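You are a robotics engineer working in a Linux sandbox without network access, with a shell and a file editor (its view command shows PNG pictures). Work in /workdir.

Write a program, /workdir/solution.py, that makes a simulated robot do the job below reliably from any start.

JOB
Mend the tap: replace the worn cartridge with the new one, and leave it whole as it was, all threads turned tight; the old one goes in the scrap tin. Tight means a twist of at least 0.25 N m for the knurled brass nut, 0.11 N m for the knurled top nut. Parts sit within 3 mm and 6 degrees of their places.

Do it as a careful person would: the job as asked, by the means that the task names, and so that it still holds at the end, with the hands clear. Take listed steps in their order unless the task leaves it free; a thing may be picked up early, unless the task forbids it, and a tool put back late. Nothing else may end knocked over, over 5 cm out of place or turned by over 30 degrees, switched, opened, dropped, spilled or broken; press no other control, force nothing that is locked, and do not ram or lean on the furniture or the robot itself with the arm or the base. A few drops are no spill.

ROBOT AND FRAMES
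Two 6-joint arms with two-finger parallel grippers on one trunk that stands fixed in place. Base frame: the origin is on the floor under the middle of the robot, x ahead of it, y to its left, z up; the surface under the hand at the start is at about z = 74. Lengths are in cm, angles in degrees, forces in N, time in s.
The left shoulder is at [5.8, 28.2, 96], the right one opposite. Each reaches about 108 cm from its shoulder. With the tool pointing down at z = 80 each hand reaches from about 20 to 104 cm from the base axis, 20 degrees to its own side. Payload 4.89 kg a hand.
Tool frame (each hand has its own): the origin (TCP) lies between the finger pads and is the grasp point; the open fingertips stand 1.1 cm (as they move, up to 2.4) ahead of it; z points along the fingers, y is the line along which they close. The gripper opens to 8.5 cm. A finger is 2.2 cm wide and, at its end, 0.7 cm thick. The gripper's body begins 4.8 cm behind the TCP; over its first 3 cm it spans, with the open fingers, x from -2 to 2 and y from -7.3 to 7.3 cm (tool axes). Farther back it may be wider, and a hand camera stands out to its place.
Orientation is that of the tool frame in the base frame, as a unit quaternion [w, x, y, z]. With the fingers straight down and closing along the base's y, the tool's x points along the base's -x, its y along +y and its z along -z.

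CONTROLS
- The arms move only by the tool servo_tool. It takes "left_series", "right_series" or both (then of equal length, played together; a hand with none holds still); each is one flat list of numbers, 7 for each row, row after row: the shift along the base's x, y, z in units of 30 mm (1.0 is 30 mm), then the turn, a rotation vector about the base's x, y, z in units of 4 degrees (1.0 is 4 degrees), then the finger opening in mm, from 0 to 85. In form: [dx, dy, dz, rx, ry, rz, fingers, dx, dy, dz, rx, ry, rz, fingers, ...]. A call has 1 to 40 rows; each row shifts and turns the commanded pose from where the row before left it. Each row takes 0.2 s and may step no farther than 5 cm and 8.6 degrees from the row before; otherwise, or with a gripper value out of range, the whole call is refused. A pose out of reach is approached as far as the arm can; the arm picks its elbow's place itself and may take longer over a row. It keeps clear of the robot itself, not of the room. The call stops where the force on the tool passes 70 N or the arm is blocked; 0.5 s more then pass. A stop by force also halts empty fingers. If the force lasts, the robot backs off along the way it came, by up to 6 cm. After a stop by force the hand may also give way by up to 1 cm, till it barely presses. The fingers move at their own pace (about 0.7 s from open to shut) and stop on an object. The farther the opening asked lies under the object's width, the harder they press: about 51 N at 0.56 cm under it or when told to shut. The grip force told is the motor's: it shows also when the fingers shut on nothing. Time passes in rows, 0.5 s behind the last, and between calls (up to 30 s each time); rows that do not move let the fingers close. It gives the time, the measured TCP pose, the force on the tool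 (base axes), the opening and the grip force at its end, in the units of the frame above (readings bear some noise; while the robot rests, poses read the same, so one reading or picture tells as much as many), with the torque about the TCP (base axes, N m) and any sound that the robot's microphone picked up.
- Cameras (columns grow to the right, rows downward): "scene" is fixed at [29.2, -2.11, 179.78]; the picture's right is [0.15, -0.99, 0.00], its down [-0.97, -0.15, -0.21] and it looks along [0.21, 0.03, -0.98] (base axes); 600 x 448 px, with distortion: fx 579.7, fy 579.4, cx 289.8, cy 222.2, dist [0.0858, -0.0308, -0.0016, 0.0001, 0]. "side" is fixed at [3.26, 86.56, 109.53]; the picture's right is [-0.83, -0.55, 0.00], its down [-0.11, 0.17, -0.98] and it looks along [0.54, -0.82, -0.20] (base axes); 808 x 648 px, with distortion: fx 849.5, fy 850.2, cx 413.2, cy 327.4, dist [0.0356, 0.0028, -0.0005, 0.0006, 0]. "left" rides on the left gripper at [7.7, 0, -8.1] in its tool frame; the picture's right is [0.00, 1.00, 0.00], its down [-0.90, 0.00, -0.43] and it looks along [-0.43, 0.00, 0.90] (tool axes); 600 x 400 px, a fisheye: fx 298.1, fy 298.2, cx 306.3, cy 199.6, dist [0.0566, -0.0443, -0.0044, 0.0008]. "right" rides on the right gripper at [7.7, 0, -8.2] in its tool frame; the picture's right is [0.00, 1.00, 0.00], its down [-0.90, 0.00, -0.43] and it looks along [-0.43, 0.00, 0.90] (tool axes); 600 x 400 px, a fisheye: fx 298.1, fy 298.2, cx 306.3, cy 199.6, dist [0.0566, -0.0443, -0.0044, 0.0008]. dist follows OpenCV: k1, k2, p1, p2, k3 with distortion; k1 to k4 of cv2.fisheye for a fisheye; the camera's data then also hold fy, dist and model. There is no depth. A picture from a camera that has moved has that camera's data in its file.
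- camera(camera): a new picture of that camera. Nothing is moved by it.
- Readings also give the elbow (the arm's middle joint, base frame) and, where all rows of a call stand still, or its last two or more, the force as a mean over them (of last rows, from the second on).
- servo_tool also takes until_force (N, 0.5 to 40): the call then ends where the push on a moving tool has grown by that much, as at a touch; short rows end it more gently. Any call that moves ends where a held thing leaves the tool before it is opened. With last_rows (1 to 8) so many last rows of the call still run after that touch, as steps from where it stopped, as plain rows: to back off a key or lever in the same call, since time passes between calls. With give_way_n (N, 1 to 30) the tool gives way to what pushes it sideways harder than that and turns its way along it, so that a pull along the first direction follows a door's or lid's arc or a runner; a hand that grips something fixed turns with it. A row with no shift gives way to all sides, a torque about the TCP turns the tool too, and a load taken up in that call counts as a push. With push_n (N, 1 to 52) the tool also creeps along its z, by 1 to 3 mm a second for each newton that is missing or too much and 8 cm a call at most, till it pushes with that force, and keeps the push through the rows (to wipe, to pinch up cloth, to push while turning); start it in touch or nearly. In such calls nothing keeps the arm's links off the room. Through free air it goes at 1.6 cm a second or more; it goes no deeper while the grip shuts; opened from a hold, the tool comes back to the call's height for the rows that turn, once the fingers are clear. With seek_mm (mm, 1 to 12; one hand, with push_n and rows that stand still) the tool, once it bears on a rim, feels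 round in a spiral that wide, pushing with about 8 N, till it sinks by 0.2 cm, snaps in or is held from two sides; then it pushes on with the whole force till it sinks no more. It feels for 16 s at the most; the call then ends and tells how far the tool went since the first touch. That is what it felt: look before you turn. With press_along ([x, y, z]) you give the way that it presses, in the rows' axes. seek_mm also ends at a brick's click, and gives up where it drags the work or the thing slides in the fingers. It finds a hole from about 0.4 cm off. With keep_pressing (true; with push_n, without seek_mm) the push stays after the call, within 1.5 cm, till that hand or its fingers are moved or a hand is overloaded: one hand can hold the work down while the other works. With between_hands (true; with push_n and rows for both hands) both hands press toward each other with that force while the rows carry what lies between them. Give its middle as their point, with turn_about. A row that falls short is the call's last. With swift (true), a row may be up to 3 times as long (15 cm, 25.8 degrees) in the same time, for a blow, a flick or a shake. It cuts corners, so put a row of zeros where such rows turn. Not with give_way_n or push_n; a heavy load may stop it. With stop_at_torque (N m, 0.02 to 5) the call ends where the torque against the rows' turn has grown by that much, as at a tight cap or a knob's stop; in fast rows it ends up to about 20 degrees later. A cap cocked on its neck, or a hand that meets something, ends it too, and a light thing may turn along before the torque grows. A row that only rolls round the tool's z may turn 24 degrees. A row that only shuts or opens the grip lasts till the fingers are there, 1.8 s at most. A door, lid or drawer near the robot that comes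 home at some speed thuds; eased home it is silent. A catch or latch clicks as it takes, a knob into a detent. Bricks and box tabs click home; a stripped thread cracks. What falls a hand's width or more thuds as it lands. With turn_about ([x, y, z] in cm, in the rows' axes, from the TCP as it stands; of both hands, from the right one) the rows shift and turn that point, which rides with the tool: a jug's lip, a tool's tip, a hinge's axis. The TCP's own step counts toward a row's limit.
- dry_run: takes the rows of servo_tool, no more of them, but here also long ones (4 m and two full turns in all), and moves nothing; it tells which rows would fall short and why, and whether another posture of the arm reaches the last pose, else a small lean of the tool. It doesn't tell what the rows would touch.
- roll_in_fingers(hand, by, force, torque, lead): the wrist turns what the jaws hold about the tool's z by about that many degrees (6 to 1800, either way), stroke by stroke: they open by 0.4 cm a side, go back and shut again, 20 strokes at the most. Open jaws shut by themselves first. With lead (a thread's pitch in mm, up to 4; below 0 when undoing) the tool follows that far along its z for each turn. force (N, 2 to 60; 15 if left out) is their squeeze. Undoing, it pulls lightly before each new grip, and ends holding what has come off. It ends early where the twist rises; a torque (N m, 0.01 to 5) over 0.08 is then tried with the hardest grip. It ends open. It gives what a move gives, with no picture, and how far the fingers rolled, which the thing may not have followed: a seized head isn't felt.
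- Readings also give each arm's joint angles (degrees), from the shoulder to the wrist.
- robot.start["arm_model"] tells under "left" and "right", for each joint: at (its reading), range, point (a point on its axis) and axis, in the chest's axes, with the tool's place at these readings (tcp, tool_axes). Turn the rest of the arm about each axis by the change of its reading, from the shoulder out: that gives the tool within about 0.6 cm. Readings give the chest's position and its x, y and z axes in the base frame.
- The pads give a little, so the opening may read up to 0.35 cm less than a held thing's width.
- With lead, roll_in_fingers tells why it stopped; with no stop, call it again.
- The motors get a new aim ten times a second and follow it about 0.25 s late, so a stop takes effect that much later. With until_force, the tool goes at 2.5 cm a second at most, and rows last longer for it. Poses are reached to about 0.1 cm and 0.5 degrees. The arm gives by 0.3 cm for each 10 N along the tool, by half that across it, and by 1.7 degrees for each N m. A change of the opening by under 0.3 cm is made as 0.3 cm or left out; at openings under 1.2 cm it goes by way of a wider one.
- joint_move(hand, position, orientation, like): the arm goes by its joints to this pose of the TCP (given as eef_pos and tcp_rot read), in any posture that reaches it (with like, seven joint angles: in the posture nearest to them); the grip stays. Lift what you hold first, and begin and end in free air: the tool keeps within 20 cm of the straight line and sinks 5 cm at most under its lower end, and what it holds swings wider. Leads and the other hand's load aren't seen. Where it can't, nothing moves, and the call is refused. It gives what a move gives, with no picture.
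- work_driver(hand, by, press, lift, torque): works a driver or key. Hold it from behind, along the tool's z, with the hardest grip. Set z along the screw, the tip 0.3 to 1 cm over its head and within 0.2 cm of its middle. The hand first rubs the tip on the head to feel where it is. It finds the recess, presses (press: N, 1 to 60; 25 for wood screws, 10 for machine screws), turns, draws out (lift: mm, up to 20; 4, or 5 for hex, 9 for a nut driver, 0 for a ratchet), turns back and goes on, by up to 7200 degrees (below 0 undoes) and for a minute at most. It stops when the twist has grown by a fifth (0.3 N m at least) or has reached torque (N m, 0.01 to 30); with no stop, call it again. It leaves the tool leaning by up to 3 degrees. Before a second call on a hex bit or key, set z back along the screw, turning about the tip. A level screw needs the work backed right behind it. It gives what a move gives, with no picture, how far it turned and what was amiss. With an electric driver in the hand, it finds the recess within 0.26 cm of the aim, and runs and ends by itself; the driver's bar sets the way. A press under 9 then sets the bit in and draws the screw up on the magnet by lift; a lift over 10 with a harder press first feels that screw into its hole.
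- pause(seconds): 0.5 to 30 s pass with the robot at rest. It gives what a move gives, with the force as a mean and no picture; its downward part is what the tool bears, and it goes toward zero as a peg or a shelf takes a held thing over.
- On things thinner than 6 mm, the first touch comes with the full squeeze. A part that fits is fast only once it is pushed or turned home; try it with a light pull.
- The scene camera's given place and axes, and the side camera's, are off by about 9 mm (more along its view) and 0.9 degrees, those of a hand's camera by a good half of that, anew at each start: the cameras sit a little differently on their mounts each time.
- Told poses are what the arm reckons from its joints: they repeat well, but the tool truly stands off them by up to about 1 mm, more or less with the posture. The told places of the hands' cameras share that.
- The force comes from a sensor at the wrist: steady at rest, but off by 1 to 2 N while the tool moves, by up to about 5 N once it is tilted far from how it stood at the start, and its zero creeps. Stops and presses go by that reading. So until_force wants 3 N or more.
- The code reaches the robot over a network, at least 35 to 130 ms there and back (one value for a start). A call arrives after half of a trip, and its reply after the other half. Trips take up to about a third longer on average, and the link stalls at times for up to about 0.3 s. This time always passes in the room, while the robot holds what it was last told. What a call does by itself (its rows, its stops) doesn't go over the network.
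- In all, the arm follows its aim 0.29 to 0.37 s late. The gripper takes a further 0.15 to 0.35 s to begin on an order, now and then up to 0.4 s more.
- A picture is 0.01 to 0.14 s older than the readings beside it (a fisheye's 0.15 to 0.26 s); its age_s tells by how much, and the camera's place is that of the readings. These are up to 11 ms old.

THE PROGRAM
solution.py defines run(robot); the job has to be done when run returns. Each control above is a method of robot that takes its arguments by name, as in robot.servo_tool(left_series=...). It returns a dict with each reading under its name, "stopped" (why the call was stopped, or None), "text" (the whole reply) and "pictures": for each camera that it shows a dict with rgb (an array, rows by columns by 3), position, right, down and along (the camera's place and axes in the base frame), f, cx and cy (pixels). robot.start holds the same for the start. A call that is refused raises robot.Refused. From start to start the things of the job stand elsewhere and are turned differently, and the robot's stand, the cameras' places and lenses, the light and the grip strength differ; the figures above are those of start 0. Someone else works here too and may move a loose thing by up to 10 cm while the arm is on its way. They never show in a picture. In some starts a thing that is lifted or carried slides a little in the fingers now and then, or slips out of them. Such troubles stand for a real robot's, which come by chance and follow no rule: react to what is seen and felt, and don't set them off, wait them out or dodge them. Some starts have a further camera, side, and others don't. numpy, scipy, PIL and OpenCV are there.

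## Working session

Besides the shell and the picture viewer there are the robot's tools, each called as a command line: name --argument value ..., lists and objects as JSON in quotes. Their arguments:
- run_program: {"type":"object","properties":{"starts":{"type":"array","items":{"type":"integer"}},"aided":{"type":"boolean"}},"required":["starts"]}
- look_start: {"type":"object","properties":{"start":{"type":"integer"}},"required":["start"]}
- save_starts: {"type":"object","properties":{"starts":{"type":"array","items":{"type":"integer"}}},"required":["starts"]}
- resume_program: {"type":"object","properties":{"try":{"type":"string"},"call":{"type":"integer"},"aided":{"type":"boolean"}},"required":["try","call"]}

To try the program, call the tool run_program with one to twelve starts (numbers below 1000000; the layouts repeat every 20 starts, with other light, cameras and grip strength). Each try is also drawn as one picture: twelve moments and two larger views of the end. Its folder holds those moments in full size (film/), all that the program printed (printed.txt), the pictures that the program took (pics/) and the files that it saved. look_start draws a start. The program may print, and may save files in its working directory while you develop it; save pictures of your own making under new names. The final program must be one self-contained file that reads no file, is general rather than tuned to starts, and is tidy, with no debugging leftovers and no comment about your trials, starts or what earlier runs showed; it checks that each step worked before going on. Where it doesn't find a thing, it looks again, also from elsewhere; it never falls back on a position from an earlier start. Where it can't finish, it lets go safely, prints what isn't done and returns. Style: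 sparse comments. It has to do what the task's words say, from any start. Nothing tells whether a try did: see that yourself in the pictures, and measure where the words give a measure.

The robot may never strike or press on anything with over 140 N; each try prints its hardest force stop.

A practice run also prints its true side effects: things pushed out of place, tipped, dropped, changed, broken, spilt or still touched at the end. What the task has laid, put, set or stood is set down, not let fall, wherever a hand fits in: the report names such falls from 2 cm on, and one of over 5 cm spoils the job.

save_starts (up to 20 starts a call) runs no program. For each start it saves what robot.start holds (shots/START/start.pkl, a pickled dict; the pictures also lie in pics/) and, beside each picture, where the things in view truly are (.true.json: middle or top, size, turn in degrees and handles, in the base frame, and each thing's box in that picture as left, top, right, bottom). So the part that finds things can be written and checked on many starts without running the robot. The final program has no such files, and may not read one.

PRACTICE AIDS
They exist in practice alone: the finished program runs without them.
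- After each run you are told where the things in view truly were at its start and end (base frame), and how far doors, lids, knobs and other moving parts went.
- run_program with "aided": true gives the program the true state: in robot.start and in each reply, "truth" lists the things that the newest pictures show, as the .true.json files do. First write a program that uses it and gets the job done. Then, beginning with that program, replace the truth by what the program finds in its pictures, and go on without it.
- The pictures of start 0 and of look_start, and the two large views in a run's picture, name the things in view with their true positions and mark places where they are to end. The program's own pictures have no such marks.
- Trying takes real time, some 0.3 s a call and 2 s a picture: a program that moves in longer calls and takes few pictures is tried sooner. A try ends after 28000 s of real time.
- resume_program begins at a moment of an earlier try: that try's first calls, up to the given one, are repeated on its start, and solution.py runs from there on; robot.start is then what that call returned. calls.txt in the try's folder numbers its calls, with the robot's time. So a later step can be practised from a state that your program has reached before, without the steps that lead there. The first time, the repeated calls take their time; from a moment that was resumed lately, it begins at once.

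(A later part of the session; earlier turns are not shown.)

```bash
cd /workdir; wc -l src/*; cat src/a_base.py src/b_see.py
```

```text
  119 src/a_base.py
  268 src/b_see.py
  137 src/c_arm.py
  119 src/d_bench.py
  543 src/e_job.py
   42 src/z_dev.py
   43 src/z_survey.py
 1271 total
"""Replace the worn cartridge of a mixer tap.

Lengths are in cm, angles in degrees. A hand pose is [x, y, z, yaw, tilt]: at yaw 0 the fingers
close along y with the camera on the robot's side; tilt swings the fingers away from the camera.
"""
from collections import namedtuple

import cv2
import numpy as np
from scipy import ndimage
from scipy.optimize import least_squares
from scipy.spatial import cKDTree
from scipy.spatial.transform import Rotation

# seat: underside above the table when fitted; hold: grasp point above the underside;
# eye: radius of the clearest circle on the top face; twist: torque to tighten to (N m)
Part = namedtuple("Part", "name width height seat hold eye pitch twist", defaults=(0.0, 0.0))
TOP_NUT = Part("top nut", 2.5, 1.5, 12.9, 2.55, 0.82, 0.10, 0.20)
HANDLE = Part("handle", 4.0, 1.8, 11.1, 2.45, 1.85)
DOME = Part("dome", 5.4, 3.05, 7.85, 2.65, 1.32)
BRASS_NUT = Part("brass nut", 4.75, 2.1, 8.0, 2.5, 1.25, 0.15, 0.42)
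RING = Part("pressure ring", 3.3, 1.0, 8.8, 2.55, 1.27)
WORN = Part("worn cartridge", 2.4, 9.3, 4.5, 7.1, 1.75)
NEW = WORN._replace(name="new cartridge")
STACK = (TOP_NUT, HANDLE, DOME, BRASS_NUT, RING)
TAP_HEIGHT = 14.4
SHOULDER = 4.3


class Failed(Exception):
    """A step cannot be done."""


class Slipped(Exception):
    """The fingers no longer hold the part as they should."""


def attitude(yaw, tilt=0.0):
    cy, sy, ct, st = np.cos(np.radians(yaw)), np.sin(np.radians(yaw)), np.cos(np.radians(tilt)), np.sin(np.radians(tilt))
    return np.array([[-cy * ct, -sy, cy * st], [-sy * ct, cy, sy * st], [-st, 0.0, -ct]])


def heading(angle):
    angle = np.radians(angle)
    return np.stack([np.cos(angle), np.sin(angle)], -1)


def bearing(v):
    return np.degrees(np.arctan2(v[1], v[0]))


def wrap(angle, period=360.0):
    return (angle + period / 2) % period - period / 2


def norm(v):
    return np.linalg.norm(v, axis=-1)


def at_height(xy, z):
    xy = np.asarray(xy, float)
    return np.concatenate([xy[..., :2], np.broadcast_to(z, xy.shape[:-1])[..., None]], -1)


def grid(centre, half, step):
    """Points of a square patch, indexed [x, y]."""
    ticks = np.arange(-round(half / step), round(half / step) + 1) * step
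    return np.stack(np.meshgrid(centre[0] + ticks, centre[1] + ticks, indexing="ij"), -1)


class Shot:
    """A picture with its camera; `mount` corrects the camera's told place (cm) and axes (rad)."""

    def __init__(self, data, mount=None):
        self.rgb = np.asarray(data["rgb"])[..., :3]
        self.told_place = np.array(data["position"], float)
        self.told_axes = np.column_stack([data["right"], data["down"], data["along"]]).astype(float)
        self.K = np.array([[data["f"], 0, data["cx"]], [0, data.get("fy", data["f"]), data["cy"]], [0, 0, 1.0]])
        self.fisheye = data.get("model") == "fisheye"
        self.dist = np.array(data.get("dist", np.zeros(5)), float)
        self.correct(np.zeros(6) if mount is None else mount)

    def correct(self, mount):
        self.place = self.told_place + self.told_axes @ mount[:3]
        self.axes = self.told_axes @ Rotation.from_rotvec(mount[3:]).as_matrix()

    def project(self, points):
        c = (np.asarray(points, float) - self.place) @ self.axes
        r = np.maximum(np.hypot(c[..., 0], c[..., 1]), 1e-9)
        angle, k = np.arctan2(r, c[..., 2]), self.dist
        if self.fisheye:
            t = angle ** 2
            uv = c[..., :2] * (angle * (1 + t * (k[0] + t * (k[1] + t * (k[2] + t * k[3])))) / r)[..., None]
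        else:
            x, y = np.moveaxis(c[..., :2] / np.maximum(c[..., 2:], 1e-3), -1, 0)
            t = x * x + y * y
            gain = 1 + t * (k[0] + t * (k[1] + t * k[4]))
            uv = np.stack([x * gain + 2 * k[2] * x * y + k[3] * (t + 2 * x * x),
                           y * gain + k[2] * (t + 2 * y * y) + 2 * k[3] * x * y], -1)
        pixels = uv * self.K.diagonal()[:2] + self.K[:2, 2]
        return np.where((angle < (1.0 if self.fisheye else 0.75))[..., None], pixels, -99.0)

    def rays(self, pixels):
        undistort = cv2.fisheye.undistortPoints if self.fisheye else cv2.undistortPoints
        xy = undistort(np.array(pixels, float).reshape(-1, 1, 2), self.K, self.dist).reshape(np.shape(pixels))
        return at_height(xy, 1.0) @ self.axes.T

    def on_plane(self, pixels, z):
        ray = self.rays(pixels)
        return self.place + ray * ((z - self.place[2]) / ray[..., 2:])

    def sample(self, points, image=None):
        """Values of the picture, or of a map of its size, at points in space; 0 outside of it."""
        pixels = self.project(points).astype(np.float32)
        image = (self.rgb if image is None else image).astype(np.float32)
        flat = pixels.reshape(-1, 2)
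        block = np.pad(flat, ((0, -len(flat) % 1024), (0, 0))).reshape(-1, 1024, 2)
        values = cv2.remap(image, block, None, cv2.INTER_LINEAR)
        return values.reshape(-1, *image.shape[2:])[:len(flat)].reshape(pixels.shape[:-1] + image.shape[2:])


def hsv(rgb):
    rgb = np.asarray(rgb, np.float32)
    return np.moveaxis(cv2.cvtColor(rgb.reshape(1, -1, 3), cv2.COLOR_RGB2HSV).reshape(rgb.shape), -1, 0)


def tint(rgb, hue, width):
    """Saturation of the pixels whose hue lies near the given one."""
    h, s, v = hsv(rgb)
    return np.clip(2.5 * (1 - np.abs(wrap(h - hue)) / width), 0, 1) * s * v / (v + 15)


def redness(rgb):
    return tint(rgb, 352, 26)


def blueness(rgb):
    return tint(rgb, 220, 32)


def chroma(rgb):
    return np.ptp(np.asarray(rgb, np.float32), axis=-1)


def ring_mean(image, step, inner, outer):
    distance = norm(grid((0, 0), outer, step))
    kernel = ((distance >= inner) & (distance <= outer)).astype(np.float32)
    return cv2.filter2D(image.astype(np.float32), -1, kernel / kernel.sum(), borderType=cv2.BORDER_CONSTANT)


def peak(score, points):
    best = np.unravel_index(np.argmax(score), score.shape)
    return points[best], float(score[best])


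def fit_circle(shot, image, centre, z, radius, sign=0, searches=(0.35, 0.18)):
    """Centre of a level circular edge, and the share of it seen; sign +1 if `image` rises outward."""
    spokes = heading(np.arange(0, 360, 6.0))
    centre, share = np.array(centre[:2], float), 0.0
    for search in searches:
        radii = radius + np.linspace(-search, search, 41)
        profile = shot.sample(at_height(centre + spokes[:, None] * radii[:, None], z), image)
        slope = ndimage.gaussian_filter1d(profile, 0.045 * 20 / search, axis=1, order=1, mode="nearest")
        slope = sign * slope if sign else norm(slope.reshape(len(spokes), len(radii), -1))
        best = slope.argmax(1)
        edge = centre + spokes * radii[best, None]
        fit = least_squares(lambda v: np.append(norm(edge - v[:2]) - v[2], v[2] - radius), [*centre, radius],
                            loss="cauchy", f_scale=0.03)
        centre = fit.x[:2]
        share = np.mean((np.abs(fit.fun[:-1]) < 0.07) & (best % 40 > 0))
    return centre, share


def badge_score(view, step):
    red, blue = redness(view), blueness(view)
    both = np.sqrt(np.maximum(ring_mean(red, step, 0, 0.85) * ring_mean(blue, step, 0, 0.85), 0))
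    return both - 0.5 * ring_mean(red + blue, step, 1.1, 1.7)


def find_badge(shot, near, half, z):
    """The red and blue disc on the top nut: its place on the plane z, and a score."""
    step = 0.1 if half < 8 else 0.2
    points = grid(near, half + 2, step)
    return peak(badge_score(shot.sample(at_height(points, z)), step), points)


def measure_badge(shot, near, half, z):
    rough, score = find_badge(shot, near, half, z)
    if score < 0.04:
        return None
    centre, share = fit_circle(shot, chroma(shot.rgb), rough, z, TOP_NUT.eye, -1)
    return centre if share > 0.6 else None


def calibrate(shots, near, z):
    """Solve for the hand camera's mount and the badge's place from several pictures of it."""
    seen = [(shot, measure_badge(shot, near, 2.5, z)) for shot in shots]
    seen = [(shot, shot.project([*centre, z])) for shot, centre in seen if centre is not None]
    if len(seen) < 6:
        return None

    def misfit(v):
        for shot in shots:
            shot.correct(v[:6])
        errors = [shot.project([*v[6:], z]) - pixel for shot, pixel in seen]
        return np.concatenate([np.ravel(errors), v[:3] / 1.0, v[3:6] / 0.025])

    fit = least_squares(misfit, [0] * 6 + list(near[:2]), loss="soft_l1", f_scale=0.6, x_scale=[1] * 3 + [0.02] * 3 + [1] * 2)
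    errors = norm(misfit(fit.x)[:-6].reshape(-1, 2))
    return (fit.x[:6], fit.x[6:]) if np.sum(errors < 1.5) >= 6 else None


def brassiness(rgb):
    r, g, b = np.moveaxis(np.asarray(rgb, np.float32), -1, 0)
    return np.clip((2 * g - r - b) / (r + g + b + 30) * 5, 0, 1) * (r > 0.95 * g)


def woodness(shot):
    """Per pixel: 1 on bare wood, -1 on anything else, 0 where too dark to tell."""
    rgb = cv2.GaussianBlur(shot.rgb.astype(np.float32), (0, 0), 0.8)
    warmth = (rgb[..., 0] - rgb[..., 2]) / (rgb[..., 0] + 10)
    level = np.median(warmth[warmth > 0.28]) if np.any(warmth > 0.28) else 0.5
    wood = np.clip((warmth / level - 0.58) / 0.12, -1, 1)
    wood = np.minimum(wood, 1 - 2 * np.clip(np.maximum(4 * redness(rgb), 4 * brassiness(rgb) - 2), 0, 1))
    return wood * (rgb.max(-1) > 45)


def bare_map(shots, points, z):
    """Woodness on the plane z; a place is bare if any picture shows wood there."""
    maps = np.array([shot.sample(at_height(points, z), woodness(shot)) for shot in shots])
    return np.where(maps.max(0) > 0, maps.max(0), maps.min(0))


def local(points, angle):
    return np.stack([points @ heading(angle), points @ heading(angle + 90)], -1)


def box_distance(points, half):
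    beyond = np.abs(points) - half
    return norm(np.maximum(beyond, 0)) + np.minimum(beyond.max(-1), 0)


def match_outline(image, points, distance, size, band, angles, allowed=True):
    """Place and turn of a shape (given by its signed distance) that is low inside and high outside."""
    offsets = grid((0, 0), size + band, points[1, 0, 0] - points[0, 0, 0])

    def attempt(angle):
        d = distance(local(offsets, angle))
        weight = np.tanh(d / (0.15 * band)) * np.clip(1 - np.abs(d) / band, 0, 1)
        kernel = np.where(weight > 0, weight / weight[weight > 0].sum(), -weight / weight[weight < 0].sum())
        score = cv2.filter2D(image.astype(np.float32), -1, kernel.astype(np.float32), borderType=cv2.BORDER_CONSTANT)
        centre, value = peak(np.where(allowed, score / 2, -1), points)
        return value, angle, centre

    best, spacing = max(map(attempt, angles), key=lambda m: m[0]), angles[1] - angles[0]
    for _ in range(4):
        spacing /= 2
        best = max([best, attempt(best[1] - spacing), attempt(best[1] + spacing)], key=lambda m: m[0])
    return best[2], best[1], best[0]


def find_leaflet(shots, tap):
    points = grid(tap[:2] + [0, 15], 45, 0.25)
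    allowed = (np.abs(points[..., 0] - tap[0]) < 17) & (points[..., 1] > tap[1] + 22)
    return match_outline(bare_map(shots, points, tap[2]), points, lambda p: box_distance(p, (7.25, 21)), 22.5, 2.0,
                         np.arange(-32, 33, 4.0), allowed)


def find_tin(shots, near, half):
    points = grid(near, half + 10, 0.25)
    teal = np.mean([tint(shot.sample(at_height(points, near[2] + 2.8)), 180, 35) for shot in shots], 0)
    image = np.where(teal > 0.2, 0.5, bare_map(shots, points, near[2] + 2.8))
    allowed = (np.abs(points - near[:2]).max(-1) < half) & (ring_mean(image, 0.25, 0, 4.5) < -0.3)
    return match_outline(image, points, lambda p: box_distance(p, 4.55) - 1.2, 8.2, 1.5, np.arange(-45, 45, 10.0), allowed)


def find_cartridge(shots, near, half):
    """Rough place of the blue body of the new cartridge, by the pictures that agree on it."""
    points = grid(near, half + 3, 0.2)
    views = np.array([ring_mean(blueness(shot.sample(at_height(points, near[2] + 2.0))), 0.2, 0, 1.8) for shot in shots])
    return peak(views.mean(0), points)


def fit_cartridge(shots, rough, table):
    """Place of the upright new cartridge from the outline of its blue body, and how well that fits."""
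    patches = []
    for shot in shots:
        points = at_height(grid(rough, 5.5, 0.12), table + 2.2)
        seen = shot.sample(points, np.ones(shot.rgb.shape[:2])) > 0.99
        blue = np.clip(blueness(shot.sample(points)) / 0.3, 0, 1)[seen]
        if blue.sum() > 60:
            patches.append((shot.place, (points[seen] - shot.place) / (table + 2.2 - shot.place[2]), blue))

    def covers(place, rays, centre, low, high, radius):
        offset = centre - place[:2]
        depth = np.clip(rays[:, :2] @ offset / np.maximum(norm(rays[:, :2]) ** 2, 1e-9),
                        table + low - place[2], table + high - place[2])
        return np.clip(0.5 + (radius - norm(rays[:, :2] * depth[:, None] - offset)) / 0.2, 0, 1)

    def model(centre):
        return np.concatenate([covers(p, r, centre, 0.3, 4.3, 1.75) * (1 - covers(p, r, centre, 4.3, 6.6, 1.2))
                               for p, r, _ in patches])

    if not patches:
        return rough, 0.0
    blue = np.concatenate([patch[2] for patch in patches])
    centre = least_squares(lambda c: model(c) - blue, rough[:2], diff_step=1e-3, xtol=1e-4).x
    return centre, float(np.minimum(model(centre), blue).sum() / np.maximum(model(centre), blue).sum())


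def find_lug(shot, near, z):
    """Centre and lug direction of the new cartridge, seen from straight above its shoulder."""
    rgb = shot.rgb.astype(np.float32)
    blue = (rgb[..., 2] - rgb[..., 0]) / (rgb[..., 2] + rgb[..., 0] + 40)
    centre, share = fit_circle(shot, blue, near, z, 1.75, -1)
    angles = np.arange(0, 360, 1.0)
    rim = shot.sample(at_height(centre + heading(angles)[:, None] * np.linspace(1.82, 1.98, 5)[:, None], z), blue).mean(1)
    bump = ndimage.uniform_filter1d(rim, 15, mode="wrap")
    bump -= (np.roll(bump, 20) + np.roll(bump, -20)) / 2
    top = int(bump.argmax())
    offsets = np.arange(-18, 19)
    weight = np.maximum(rim[(top + offsets) % 360] - (rim[(top + offsets) % 360].max() - bump[top] / 2) + bump[top] / 4, 0)
    others = bump[np.abs(wrap(angles - top)) > 25].max()
    if share < 0.6 or bump[top] < max(0.06, 2 * others):
        return None
    return centre, wrap(top + offsets @ weight / weight.sum())


def find_wall(shots, tap):
    points = grid(tap[:2] + [30, 10], 45, 0.5)
    allowed = (points[..., 0] > tap[0] + 27) & (points[..., 1] < tap[1] + 22)
    return match_outline(bare_map(shots, points, tap[2]), points, lambda p: box_distance(p, (12, 22)), 25.5, 2.0,
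                         np.arange(-4, 5, 4.0), allowed)


def handle_distance(points):
    """Signed distance to the handle's outline; its hub is at the origin, its lever along x."""
    return np.minimum(norm(points) - 1.95, box_distance(points - [4.25, 0], (4.25, 0.88)))


def spot_part(part, shots, near, half, taken=()):
    """Rough place [x, y, turn] of a small part on the table, and a score."""
    step, z = 0.15, near[2] + part.height - 0.3
    points = grid(near, half + (9 if part is HANDLE else 4), step)
    allowed = np.abs(points - near[:2]).max(-1) <= half
    for centre, radius in taken:
        allowed &= norm(points - centre[:2]) > radius
    if part in (HANDLE, DOME):
        image = np.mean([shot.sample(at_height(points, z), woodness(shot)) for shot in shots], 0)
        if part is HANDLE:
            centre, angle, score = match_outline(image, points, handle_distance, 8.6, 0.9, np.arange(0, 360, 12.0), allowed)
            return np.array([*centre, wrap(angle)]), score
        score = (ring_mean(image, step, 3.0, 3.8) - ring_mean(image, step, 1.5, 2.4)) / 2
    else:
        views = [shot.sample(at_height(points, z)) for shot in shots]
        if part is TOP_NUT:
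            score = 5 * np.mean([badge_score(view, step) for view in views], 0)
        else:
            colour = np.mean([np.minimum(2.5 * (redness if part is RING else brassiness)(view), 1) for view in views], 0)
            outer = part.width / 2
            score = ring_mean(colour, step, part.eye, outer) - ring_mean(colour, step, outer + 0.5, outer + 1.2)
            score -= 0.5 * ring_mean(colour, step, 0, 0.7)
    centre, score = peak(np.where(allowed, score, -1), points)
    return np.array([*centre, 0.0]), score


def fit_part(part, shot, rough, bottom):
    """Exact place [x, y, turn] of a level part whose underside is at the given height, or None."""
    z = bottom + part.height
    image, sign = (chroma(shot.rgb), -1) if part is TOP_NUT else (shot.rgb, 0)
    centre, share = fit_circle(shot, image, rough, z, part.eye, sign, (0.3, 0.15))
    if share < 0.55:
        return None
    if part is not HANDLE:
        return np.array([*centre, 0.0])
    angles = rough[2] + np.arange(-12, 12.1, 0.25)
    runs = np.linspace(3.0, 7.5, 16)[:, None]
    image = woodness(shot)

    def strip(offsets):
        sideways = heading(angles + 90)[:, None, None] * np.array(offsets)[:, None]
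        points = centre + (heading(angles)[:, None] * runs)[:, :, None] + sideways
        return shot.sample(at_height(points, z - 0.5), image).mean((1, 2))

    contrast = strip(np.r_[-1.6:-0.95:0.1, 1.0:1.65:0.1]) - strip(np.r_[-0.8:0.85:0.1])
    weight = np.maximum(contrast - 0.85 * contrast.max(), 0)
    return np.array([*centre, wrap(angles @ weight / weight.sum())]) if contrast.max() > 0.7 else None
```

```bash
cd /workdir; cat src/c_arm.py src/d_bench.py src/z_dev.py mk.sh
```

```text
class Arm:
    """One arm: its commanded pose, its moves and its shape."""

    def __init__(self, robot, side):
        self.robot, self.side, self.reply = robot, side, robot.start
        self.inward = 1.0 if side == "right" else -1.0
        self.base = np.array(robot.start["chest position"]) + robot.start["arm_model"][side]["point"][0]
        self.mount = np.zeros(6)
        self.pose = np.zeros(5)
        self.pose = self.measured()
        self.opening = min(self.gap, 8.5)

    def read(self, name):
        return np.array(self.reply[f"{self.side}_{name}"], float)

    @property
    def gap(self):
        return float(self.read("finger_gap"))

    @property
    def force(self):
        return self.read("mean force" if f"{self.side}_mean force" in self.reply else "ft_force")

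    @property
    def axes(self):
        w, x, y, z = self.read("tcp_rot")
        return Rotation.from_quat([x, y, z, w]).as_matrix()

    def measured(self):
        axes = self.axes
        yaw = self.pose[3] + wrap(bearing(axes[:, 1]) - 90 - self.pose[3])
        return np.array([*self.read("eef_pos"), yaw, np.degrees(np.arctan2(-axes[2, 0], -axes[2, 2]))])

    def row(self, shift=(0, 0, 0), turn=(0, 0, 0)):
        return [*(np.array(shift) / 3), *(np.array(turn) / 4), 10 * self.opening]

    def rows_to(self, goal, step=3.0, turn_step=8.0):
        start, change = self.pose, np.array(goal, float) - self.pose
        if norm(change[:3]) > 1e-6 or abs(change[4]) > 1e-6:
            turn_step = min(turn_step, 8.0)
        count = int(np.ceil(max(norm(change[:3]) / step, norm(change[3:]) / turn_step) - 1e-6))
        turns = [attitude(*(start + change * i / max(count, 1))[3:]) for i in range(count + 1)]
        self.pose = start + change
        return [self.row(change[:3] / count, Rotation.from_matrix(b @ a.T).as_rotvec(degrees=True))
                for a, b in zip(turns, turns[1:])]

    def send(self, rows, **options):
        """Play rows; returns why they were stopped, if they were."""
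        for i in range(0, len(rows), 40):
            series = [float(value) for row in rows[i:i + 40] for value in row]
            self.reply = self.robot.servo_tool(**{f"{self.side}_series": series}, **options)
            stopped = self.reply["stopped"]
            if stopped:
                now = self.measured()
                self.pose = np.where(np.abs(now - self.pose) > [0.2, 0.2, 0, 1, 1], now, self.pose)
                if "left the tool" in stopped:
                    raise Slipped("it left the fingers")
                return stopped
        return None

    def move(self, *goals, step=3.0, turn_step=22.0, rest=0, **options):
        rows = []
        for goal in goals:
            leg = self.rows_to(goal, step, turn_step)
            rows += [self.row()] * bool(rows and leg) + leg
        return self.send(rows + [self.row()] * rest, **options)

    def at(self, z=None, yaw=None):
        pose = self.pose.copy()
        pose[2:4] = pose[2] if z is None else z, pose[3] if yaw is None else yaw
        return pose

    def trim(self):
        """Take out what the hand stands off its commanded pose."""
        for _ in range(2):
            shift = self.pose[:3] - self.read("eef_pos")
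            turn = Rotation.from_matrix(attitude(*self.pose[3:]) @ self.axes.T).as_rotvec(degrees=True)
            if norm(shift) < 0.07 and norm(turn) < 0.6:
                return
            if norm(shift) > 1.5 or norm(turn) > 6:
                raise Failed("the hand did not get where it was sent")
            self.send([self.row(0.7 * shift, 0.7 * turn), self.row()])

    def fingers(self, opening):
        self.opening = float(np.clip(opening, 0, 8.5))
        self.send([self.row()])

    def look(self):
        return Shot(self.robot.camera(camera=self.side)["pictures"][self.side], self.mount)

    def joints(self, pose):
        """Centres of shoulder, elbow and wrist joints, or None where the pose is out of easy reach."""
        along = attitude(*pose[3:])[:, 2]
        wrist = pose[:3] - 24.2 * along
        span = norm((wrist - self.base)[:2])
        if span < 30:
            return None
        pan = bearing(wrist - self.base) - self.inward * np.degrees(np.arcsin(13.4 / span))
        out, side = at_height(heading(pan), 0.0), at_height(heading(pan + 90), 0.0)
        bend = np.cross(along, side)
        middle = wrist - 10 * bend / norm(bend)
        first = middle - 12.7 * self.inward * side
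        shoulder = self.base + 0.7 * self.inward * side
        reach = norm(first - shoulder)
        if not 30 < reach < 80.6 or abs(pose[3] - pan) > 168:
            return None
        line = (first - shoulder) / reach
        run = (42.5 ** 2 - 39.2 ** 2 + reach ** 2) / (2 * reach)
        return shoulder, shoulder + run * line + np.sqrt(42.5 ** 2 - run ** 2) * np.cross(line, side), first, middle, wrist

    def spheres(self, pose, opening, load=()):
        """Spheres [x, y, z, radius] that cover hand, load and forearm; None where out of reach."""
        joints = self.joints(pose)
        if joints is None:
            return None
        _, elbow, first, middle, wrist = joints
        half, tip = opening / 2, fingertips(opening)
        finger = [(x, half + 0.35, tip - z, 0.5) for x in (-0.7, 0.7) for z in (0.45, 1.3, 2.2, 3.1)]
        finger += [(0, half + 0.9, tip - 4.6, 1.4), (0, half + 1.6, tip - 6.3, 1.6), (0, 4.2 + 0.3 * half, -6.2, 1.8)]
        hand = finger + [(x, -y, z, r) for x, y, z, r in finger]
        hand += [(0, 0, -z, 4.0) for z in (9, 12, 15, 18, 21)] + [(8.0, 0, -9.0, 2.2), (5.5, 0, -11, 1.5), *load]
        hand = np.array(hand)
        hand[:, :3] = pose[:3] + hand[:, :3] @ attitude(*pose[3:]).T
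        links = np.concatenate([np.linspace(wrist, middle + 0.3 * (middle - wrist), 4), np.linspace(middle, first, 3),
                                np.linspace(first, elbow, 9)])
        return np.concatenate([hand, at_radius(links, 5.2)])


def at_radius(points, radius):
    return np.column_stack([points, np.full(len(points), radius)])


def fingertips(opening):
    """How far the fingertips stand ahead of the grasp point."""
    return float(np.interp(opening, [0, 2.4, 4.1, 5.4, 7.0, 8.5], [2.4, 2.33, 2.2, 2.0, 1.65, 1.1]))


def prism(distance, size, low, high, lid=True):
    """Points on the side and top of an upright prism, given by the signed distance to its outline."""
    points = grid((0, 0), size, 0.35).reshape(-1, 2)
    depth = distance(points)
    rim = points[(depth <= 0.05) & (depth > -0.3)]
    layers = [at_height(rim, z) for z in np.linspace(low, high, int((high - low) / 0.6) + 2)]
    return np.concatenate(layers + [at_height(points[depth <= -0.3][::2], high)] * lid)


def cylinder(radius, low, high):
    return prism(lambda p: norm(p) - radius, radius + 0.4, low, high)


def block(centre, half, low, high):
    return prism(lambda p: box_distance(p, half), max(half) + 0.4, low, high) + [*centre, 0]


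def shape(part):
    if part is HANDLE:
        return prism(handle_distance, 9, 0, part.height)
    if part in (WORN, NEW):
        return np.concatenate([cylinder(1.9, 0, SHOULDER), cylinder(1.2, SHOULDER, 6.2), cylinder(0.5, 6.2, part.height)])
    return cylinder(part.width / 2, 0, part.height)


def placed(points, place, z):
    return at_height(local(points[:, :2], -place[2]) + place[:2], points[:, 2] + z)


def grip_pose(part, place, bottom, yaw, tilt=0.0):
    pads = np.array([*place[:2], bottom + part.hold - 1.6 + 0.012 * abs(tilt)])
    return np.array([*(pads - 1.6 * attitude(yaw, tilt)[:, 2]), yaw, tilt])


def raised(pose, by):
    return pose + [0, 0, by, 0, 0]


def carried(part, place, bottom, pose):
    """The part as small spheres in the frame of the hand that grips it."""
    return at_radius((placed(shape(part), place, bottom)[::3] - pose[:3]) @ attitude(*pose[3:]), 0.1)


class Bench:
    """What stands where: point clouds to keep clear of, and the bare wood."""

    def __init__(self, tap):
        self.tap = np.array(tap, float)
        self.clouds, self.places, self.trees = {}, {}, {}
        self.points = grid(self.tap + [0, 4, 0], 42, 0.5)
        self.bare = np.zeros(self.points.shape[:2], bool)
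        self.put("tap", [*self.tap[:2], 0], np.concatenate([
            cylinder(2.7, 0, 10.9), cylinder(1.25, 10.9, TAP_HEIGHT), block((-6.2, 0), (3.8, 1.25), 3, 7.0),
            block((0, 0), (4.5, 4.5), 0.7, 0.9), block((0, 0), (1.1, 6.8), 0.4, 0.5)]))

    @property
    def table(self):
        return self.tap[2]

    def put(self, name, place, points, bottom=0.0):
        self.places[name] = np.array(place, float)
        self.clouds[name] = placed(points, self.places[name], self.table + bottom)
        self.trees.clear()

    def put_part(self, part, place, bottom=0.0):
        self.put(part.name, place, shape(part), bottom)

    def remove(self, name):
        self.places.pop(name, None)
        self.clouds.pop(name, None)
        self.trees.clear()

    def put_leaflet(self, centre, angle):
        rise, across = np.meshgrid(np.linspace(0, 1, 44), np.linspace(-21, 21, 50))
        panels = [np.stack([foot + (0.45 - foot) * rise, across, 28.7 * rise], -1).reshape(-1, 3) for foot in (-7.5, 7.25)]
        self.put("leaflet", [*centre, angle], np.concatenate(panels))

    def put_wall(self, centre, angle):
        run, rise = np.meshgrid(np.arange(0, 60, 1.0), np.arange(0, 55, 1.0))
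        faces = [np.stack([0 * run - 12, run - 22, rise], -1), np.stack([run / 2 - 12, 0 * run - 22, rise], -1)]
        self.put("wall", [*centre, angle], np.concatenate(faces).reshape(-1, 3))

    def put_tin(self, centre, angle):
        self.put("tin", [*centre, angle], prism(lambda p: box_distance(p, 4.55) - 1.2, 6, 0.4, 2.8, lid=False))

    def clearance(self, spheres, ignore=()):
        if spheres is None:
            return -9.0
        if ignore not in self.trees:
            self.trees[ignore] = cKDTree(np.concatenate([c for name, c in self.clouds.items() if name not in ignore]))
        distance = self.trees[ignore].query(spheres[:, :3], distance_upper_bound=9)[0]
        large = spheres[spheres[:, 3] > 1]
        return float(min(np.min(distance - spheres[:, 3]), np.min(large[:, 2] - large[:, 3]) - self.table, 3.0))

    def room(self):
        """For each place, the distance to the nearest thing or edge."""
        free = self.bare.copy()
        for name, cloud in self.clouds.items():
            cells = np.round((cloud[:, :2] - self.points[0, 0]) / 0.5).astype(int)
            cells = cells[((cells >= 0) & (cells < free.shape)).all(1)]
            covered = np.zeros_like(free)
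            covered[cells[:, 0], cells[:, 1]] = True
            free &= ~ndimage.binary_fill_holes(ndimage.binary_closing(covered, np.ones((3, 3))))
        return 0.5 * ndimage.distance_transform_edt(free)

    def value(self, image, xy):
        cell = np.round((np.asarray(xy)[:2] - self.points[0, 0]) / 0.5).astype(int)
        return image[tuple(np.clip(cell, 0, np.array(image.shape) - 1))]

    def spots(self, radius):
        """Free places for a part, those near the tap and away from the table's edge first."""
        room = self.room()
        edge = self.points[np.argmax(self.bare.mean(1) > 0.25), 0, 0]
        cost = norm(self.points - self.tap[:2]) + 2.0 * np.maximum(edge + 10 - self.points[..., 0], 0)
        cost += 2.5 * np.maximum(radius + 4.5 - room, 0)
        good = ((room > radius + 1.6) & (self.points[..., 0] > edge + radius + 2.5))[::2, ::2]
        return self.points[::2, ::2][good][np.argsort(cost[::2, ::2][good])]


# ---------------- development hooks ----------------
import pickle, sys, traceback, time as _time
np.set_printoptions(suppress=True, precision=2, linewidth=250)
_log = None; _S = dict(n=0, truth={}, clock=0, tag='')
def note(*a):
    global _log
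    if _log is None: _log = open('log.txt', 'w')
    print('[%6.1f]' % _S['clock'], *[('%.2f' % x if isinstance(x, float) else x) for x in a], file=_log, flush=True)
def _look(self):
    r = self.robot.camera(camera=self.side); P = dict(r['pictures'][self.side])
    f = sys._getframe(1); who = f.f_code.co_name
    part = f.f_locals.get('part'); tag = '%03d_%s%s' % (_S['n'], _S['tag'] or who, '_' + part.name.split()[0] if isinstance(part, Part) else ''); _S['n'] += 1; _S['tag'] = ''
    rgb = P.pop('rgb'); P.update(png=cv2.imencode('.png', rgb)[1], truth=r.get('truth'), pose=self.measured(), mount=self.mount, gap=self.gap, side=self.side, clock=_S['clock'])
    pickle.dump(P, open(tag + '.pk', 'wb'))
    ch = []
    for t in r.get('truth') or []:
        if 'centre' in t and 'yaw' in t and not any(w in t['name'] for w in ('mailer', 'lamp')):
            v = (*t['centre'], t['yaw'], t.get('tilt'))
            if _S['truth'].get(t['name']) != v: _S['truth'][t['name']] = v; ch.append('%s%s' % (t['name'].replace('knurled ', '').replace('chrome ', ''), v))
    note('  pic', tag, self.measured(), *ch)
    return Shot(r['pictures'][self.side], self.mount)
Arm.look = _look
_send = Arm.send
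def _send2(self, rows, **o):
    try: return _send(self, rows, **o)
    finally:
        _S['clock'] = self.reply.get('clock', 0); st = self.reply.get('stopped'); h = [l for l in self.reply.get('text', '').split('\n') if 'heard' in l]
        if (st and 'as much as was asked' not in st) or h: note('  !!', (st or '')[:110], h, self.measured(), self.gap, self.force)
Arm.send = _send2
def _snap(self, what, part):
    _S['tag'] = what; return self.arm.look()
Job.snap = _snap
def aftermath(job):
    note(traceback.format_exc()[-700:])
    a = job.arm; part = job.held or TOP_NUT
    job.snap('fail', part)
    if a.gap < part.width - 0.3: job.held, job.load = None, (); a.fingers(8)
    a.move(a.at(z=max(a.pose[2], 95)), rest=3); job.snap('fail', part)
    try: job.overview(job.bench.tap)
    except Exception as e: note(e)
#!/bin/sh
cd /workdir; cat src/a_base.py src/b_see.py src/c_arm.py src/d_bench.py src/e_job.py src/z_dev.py > solution.py; python3 -m pyflakes solution.py 2>/dev/null; python3 -c "import solution"
```

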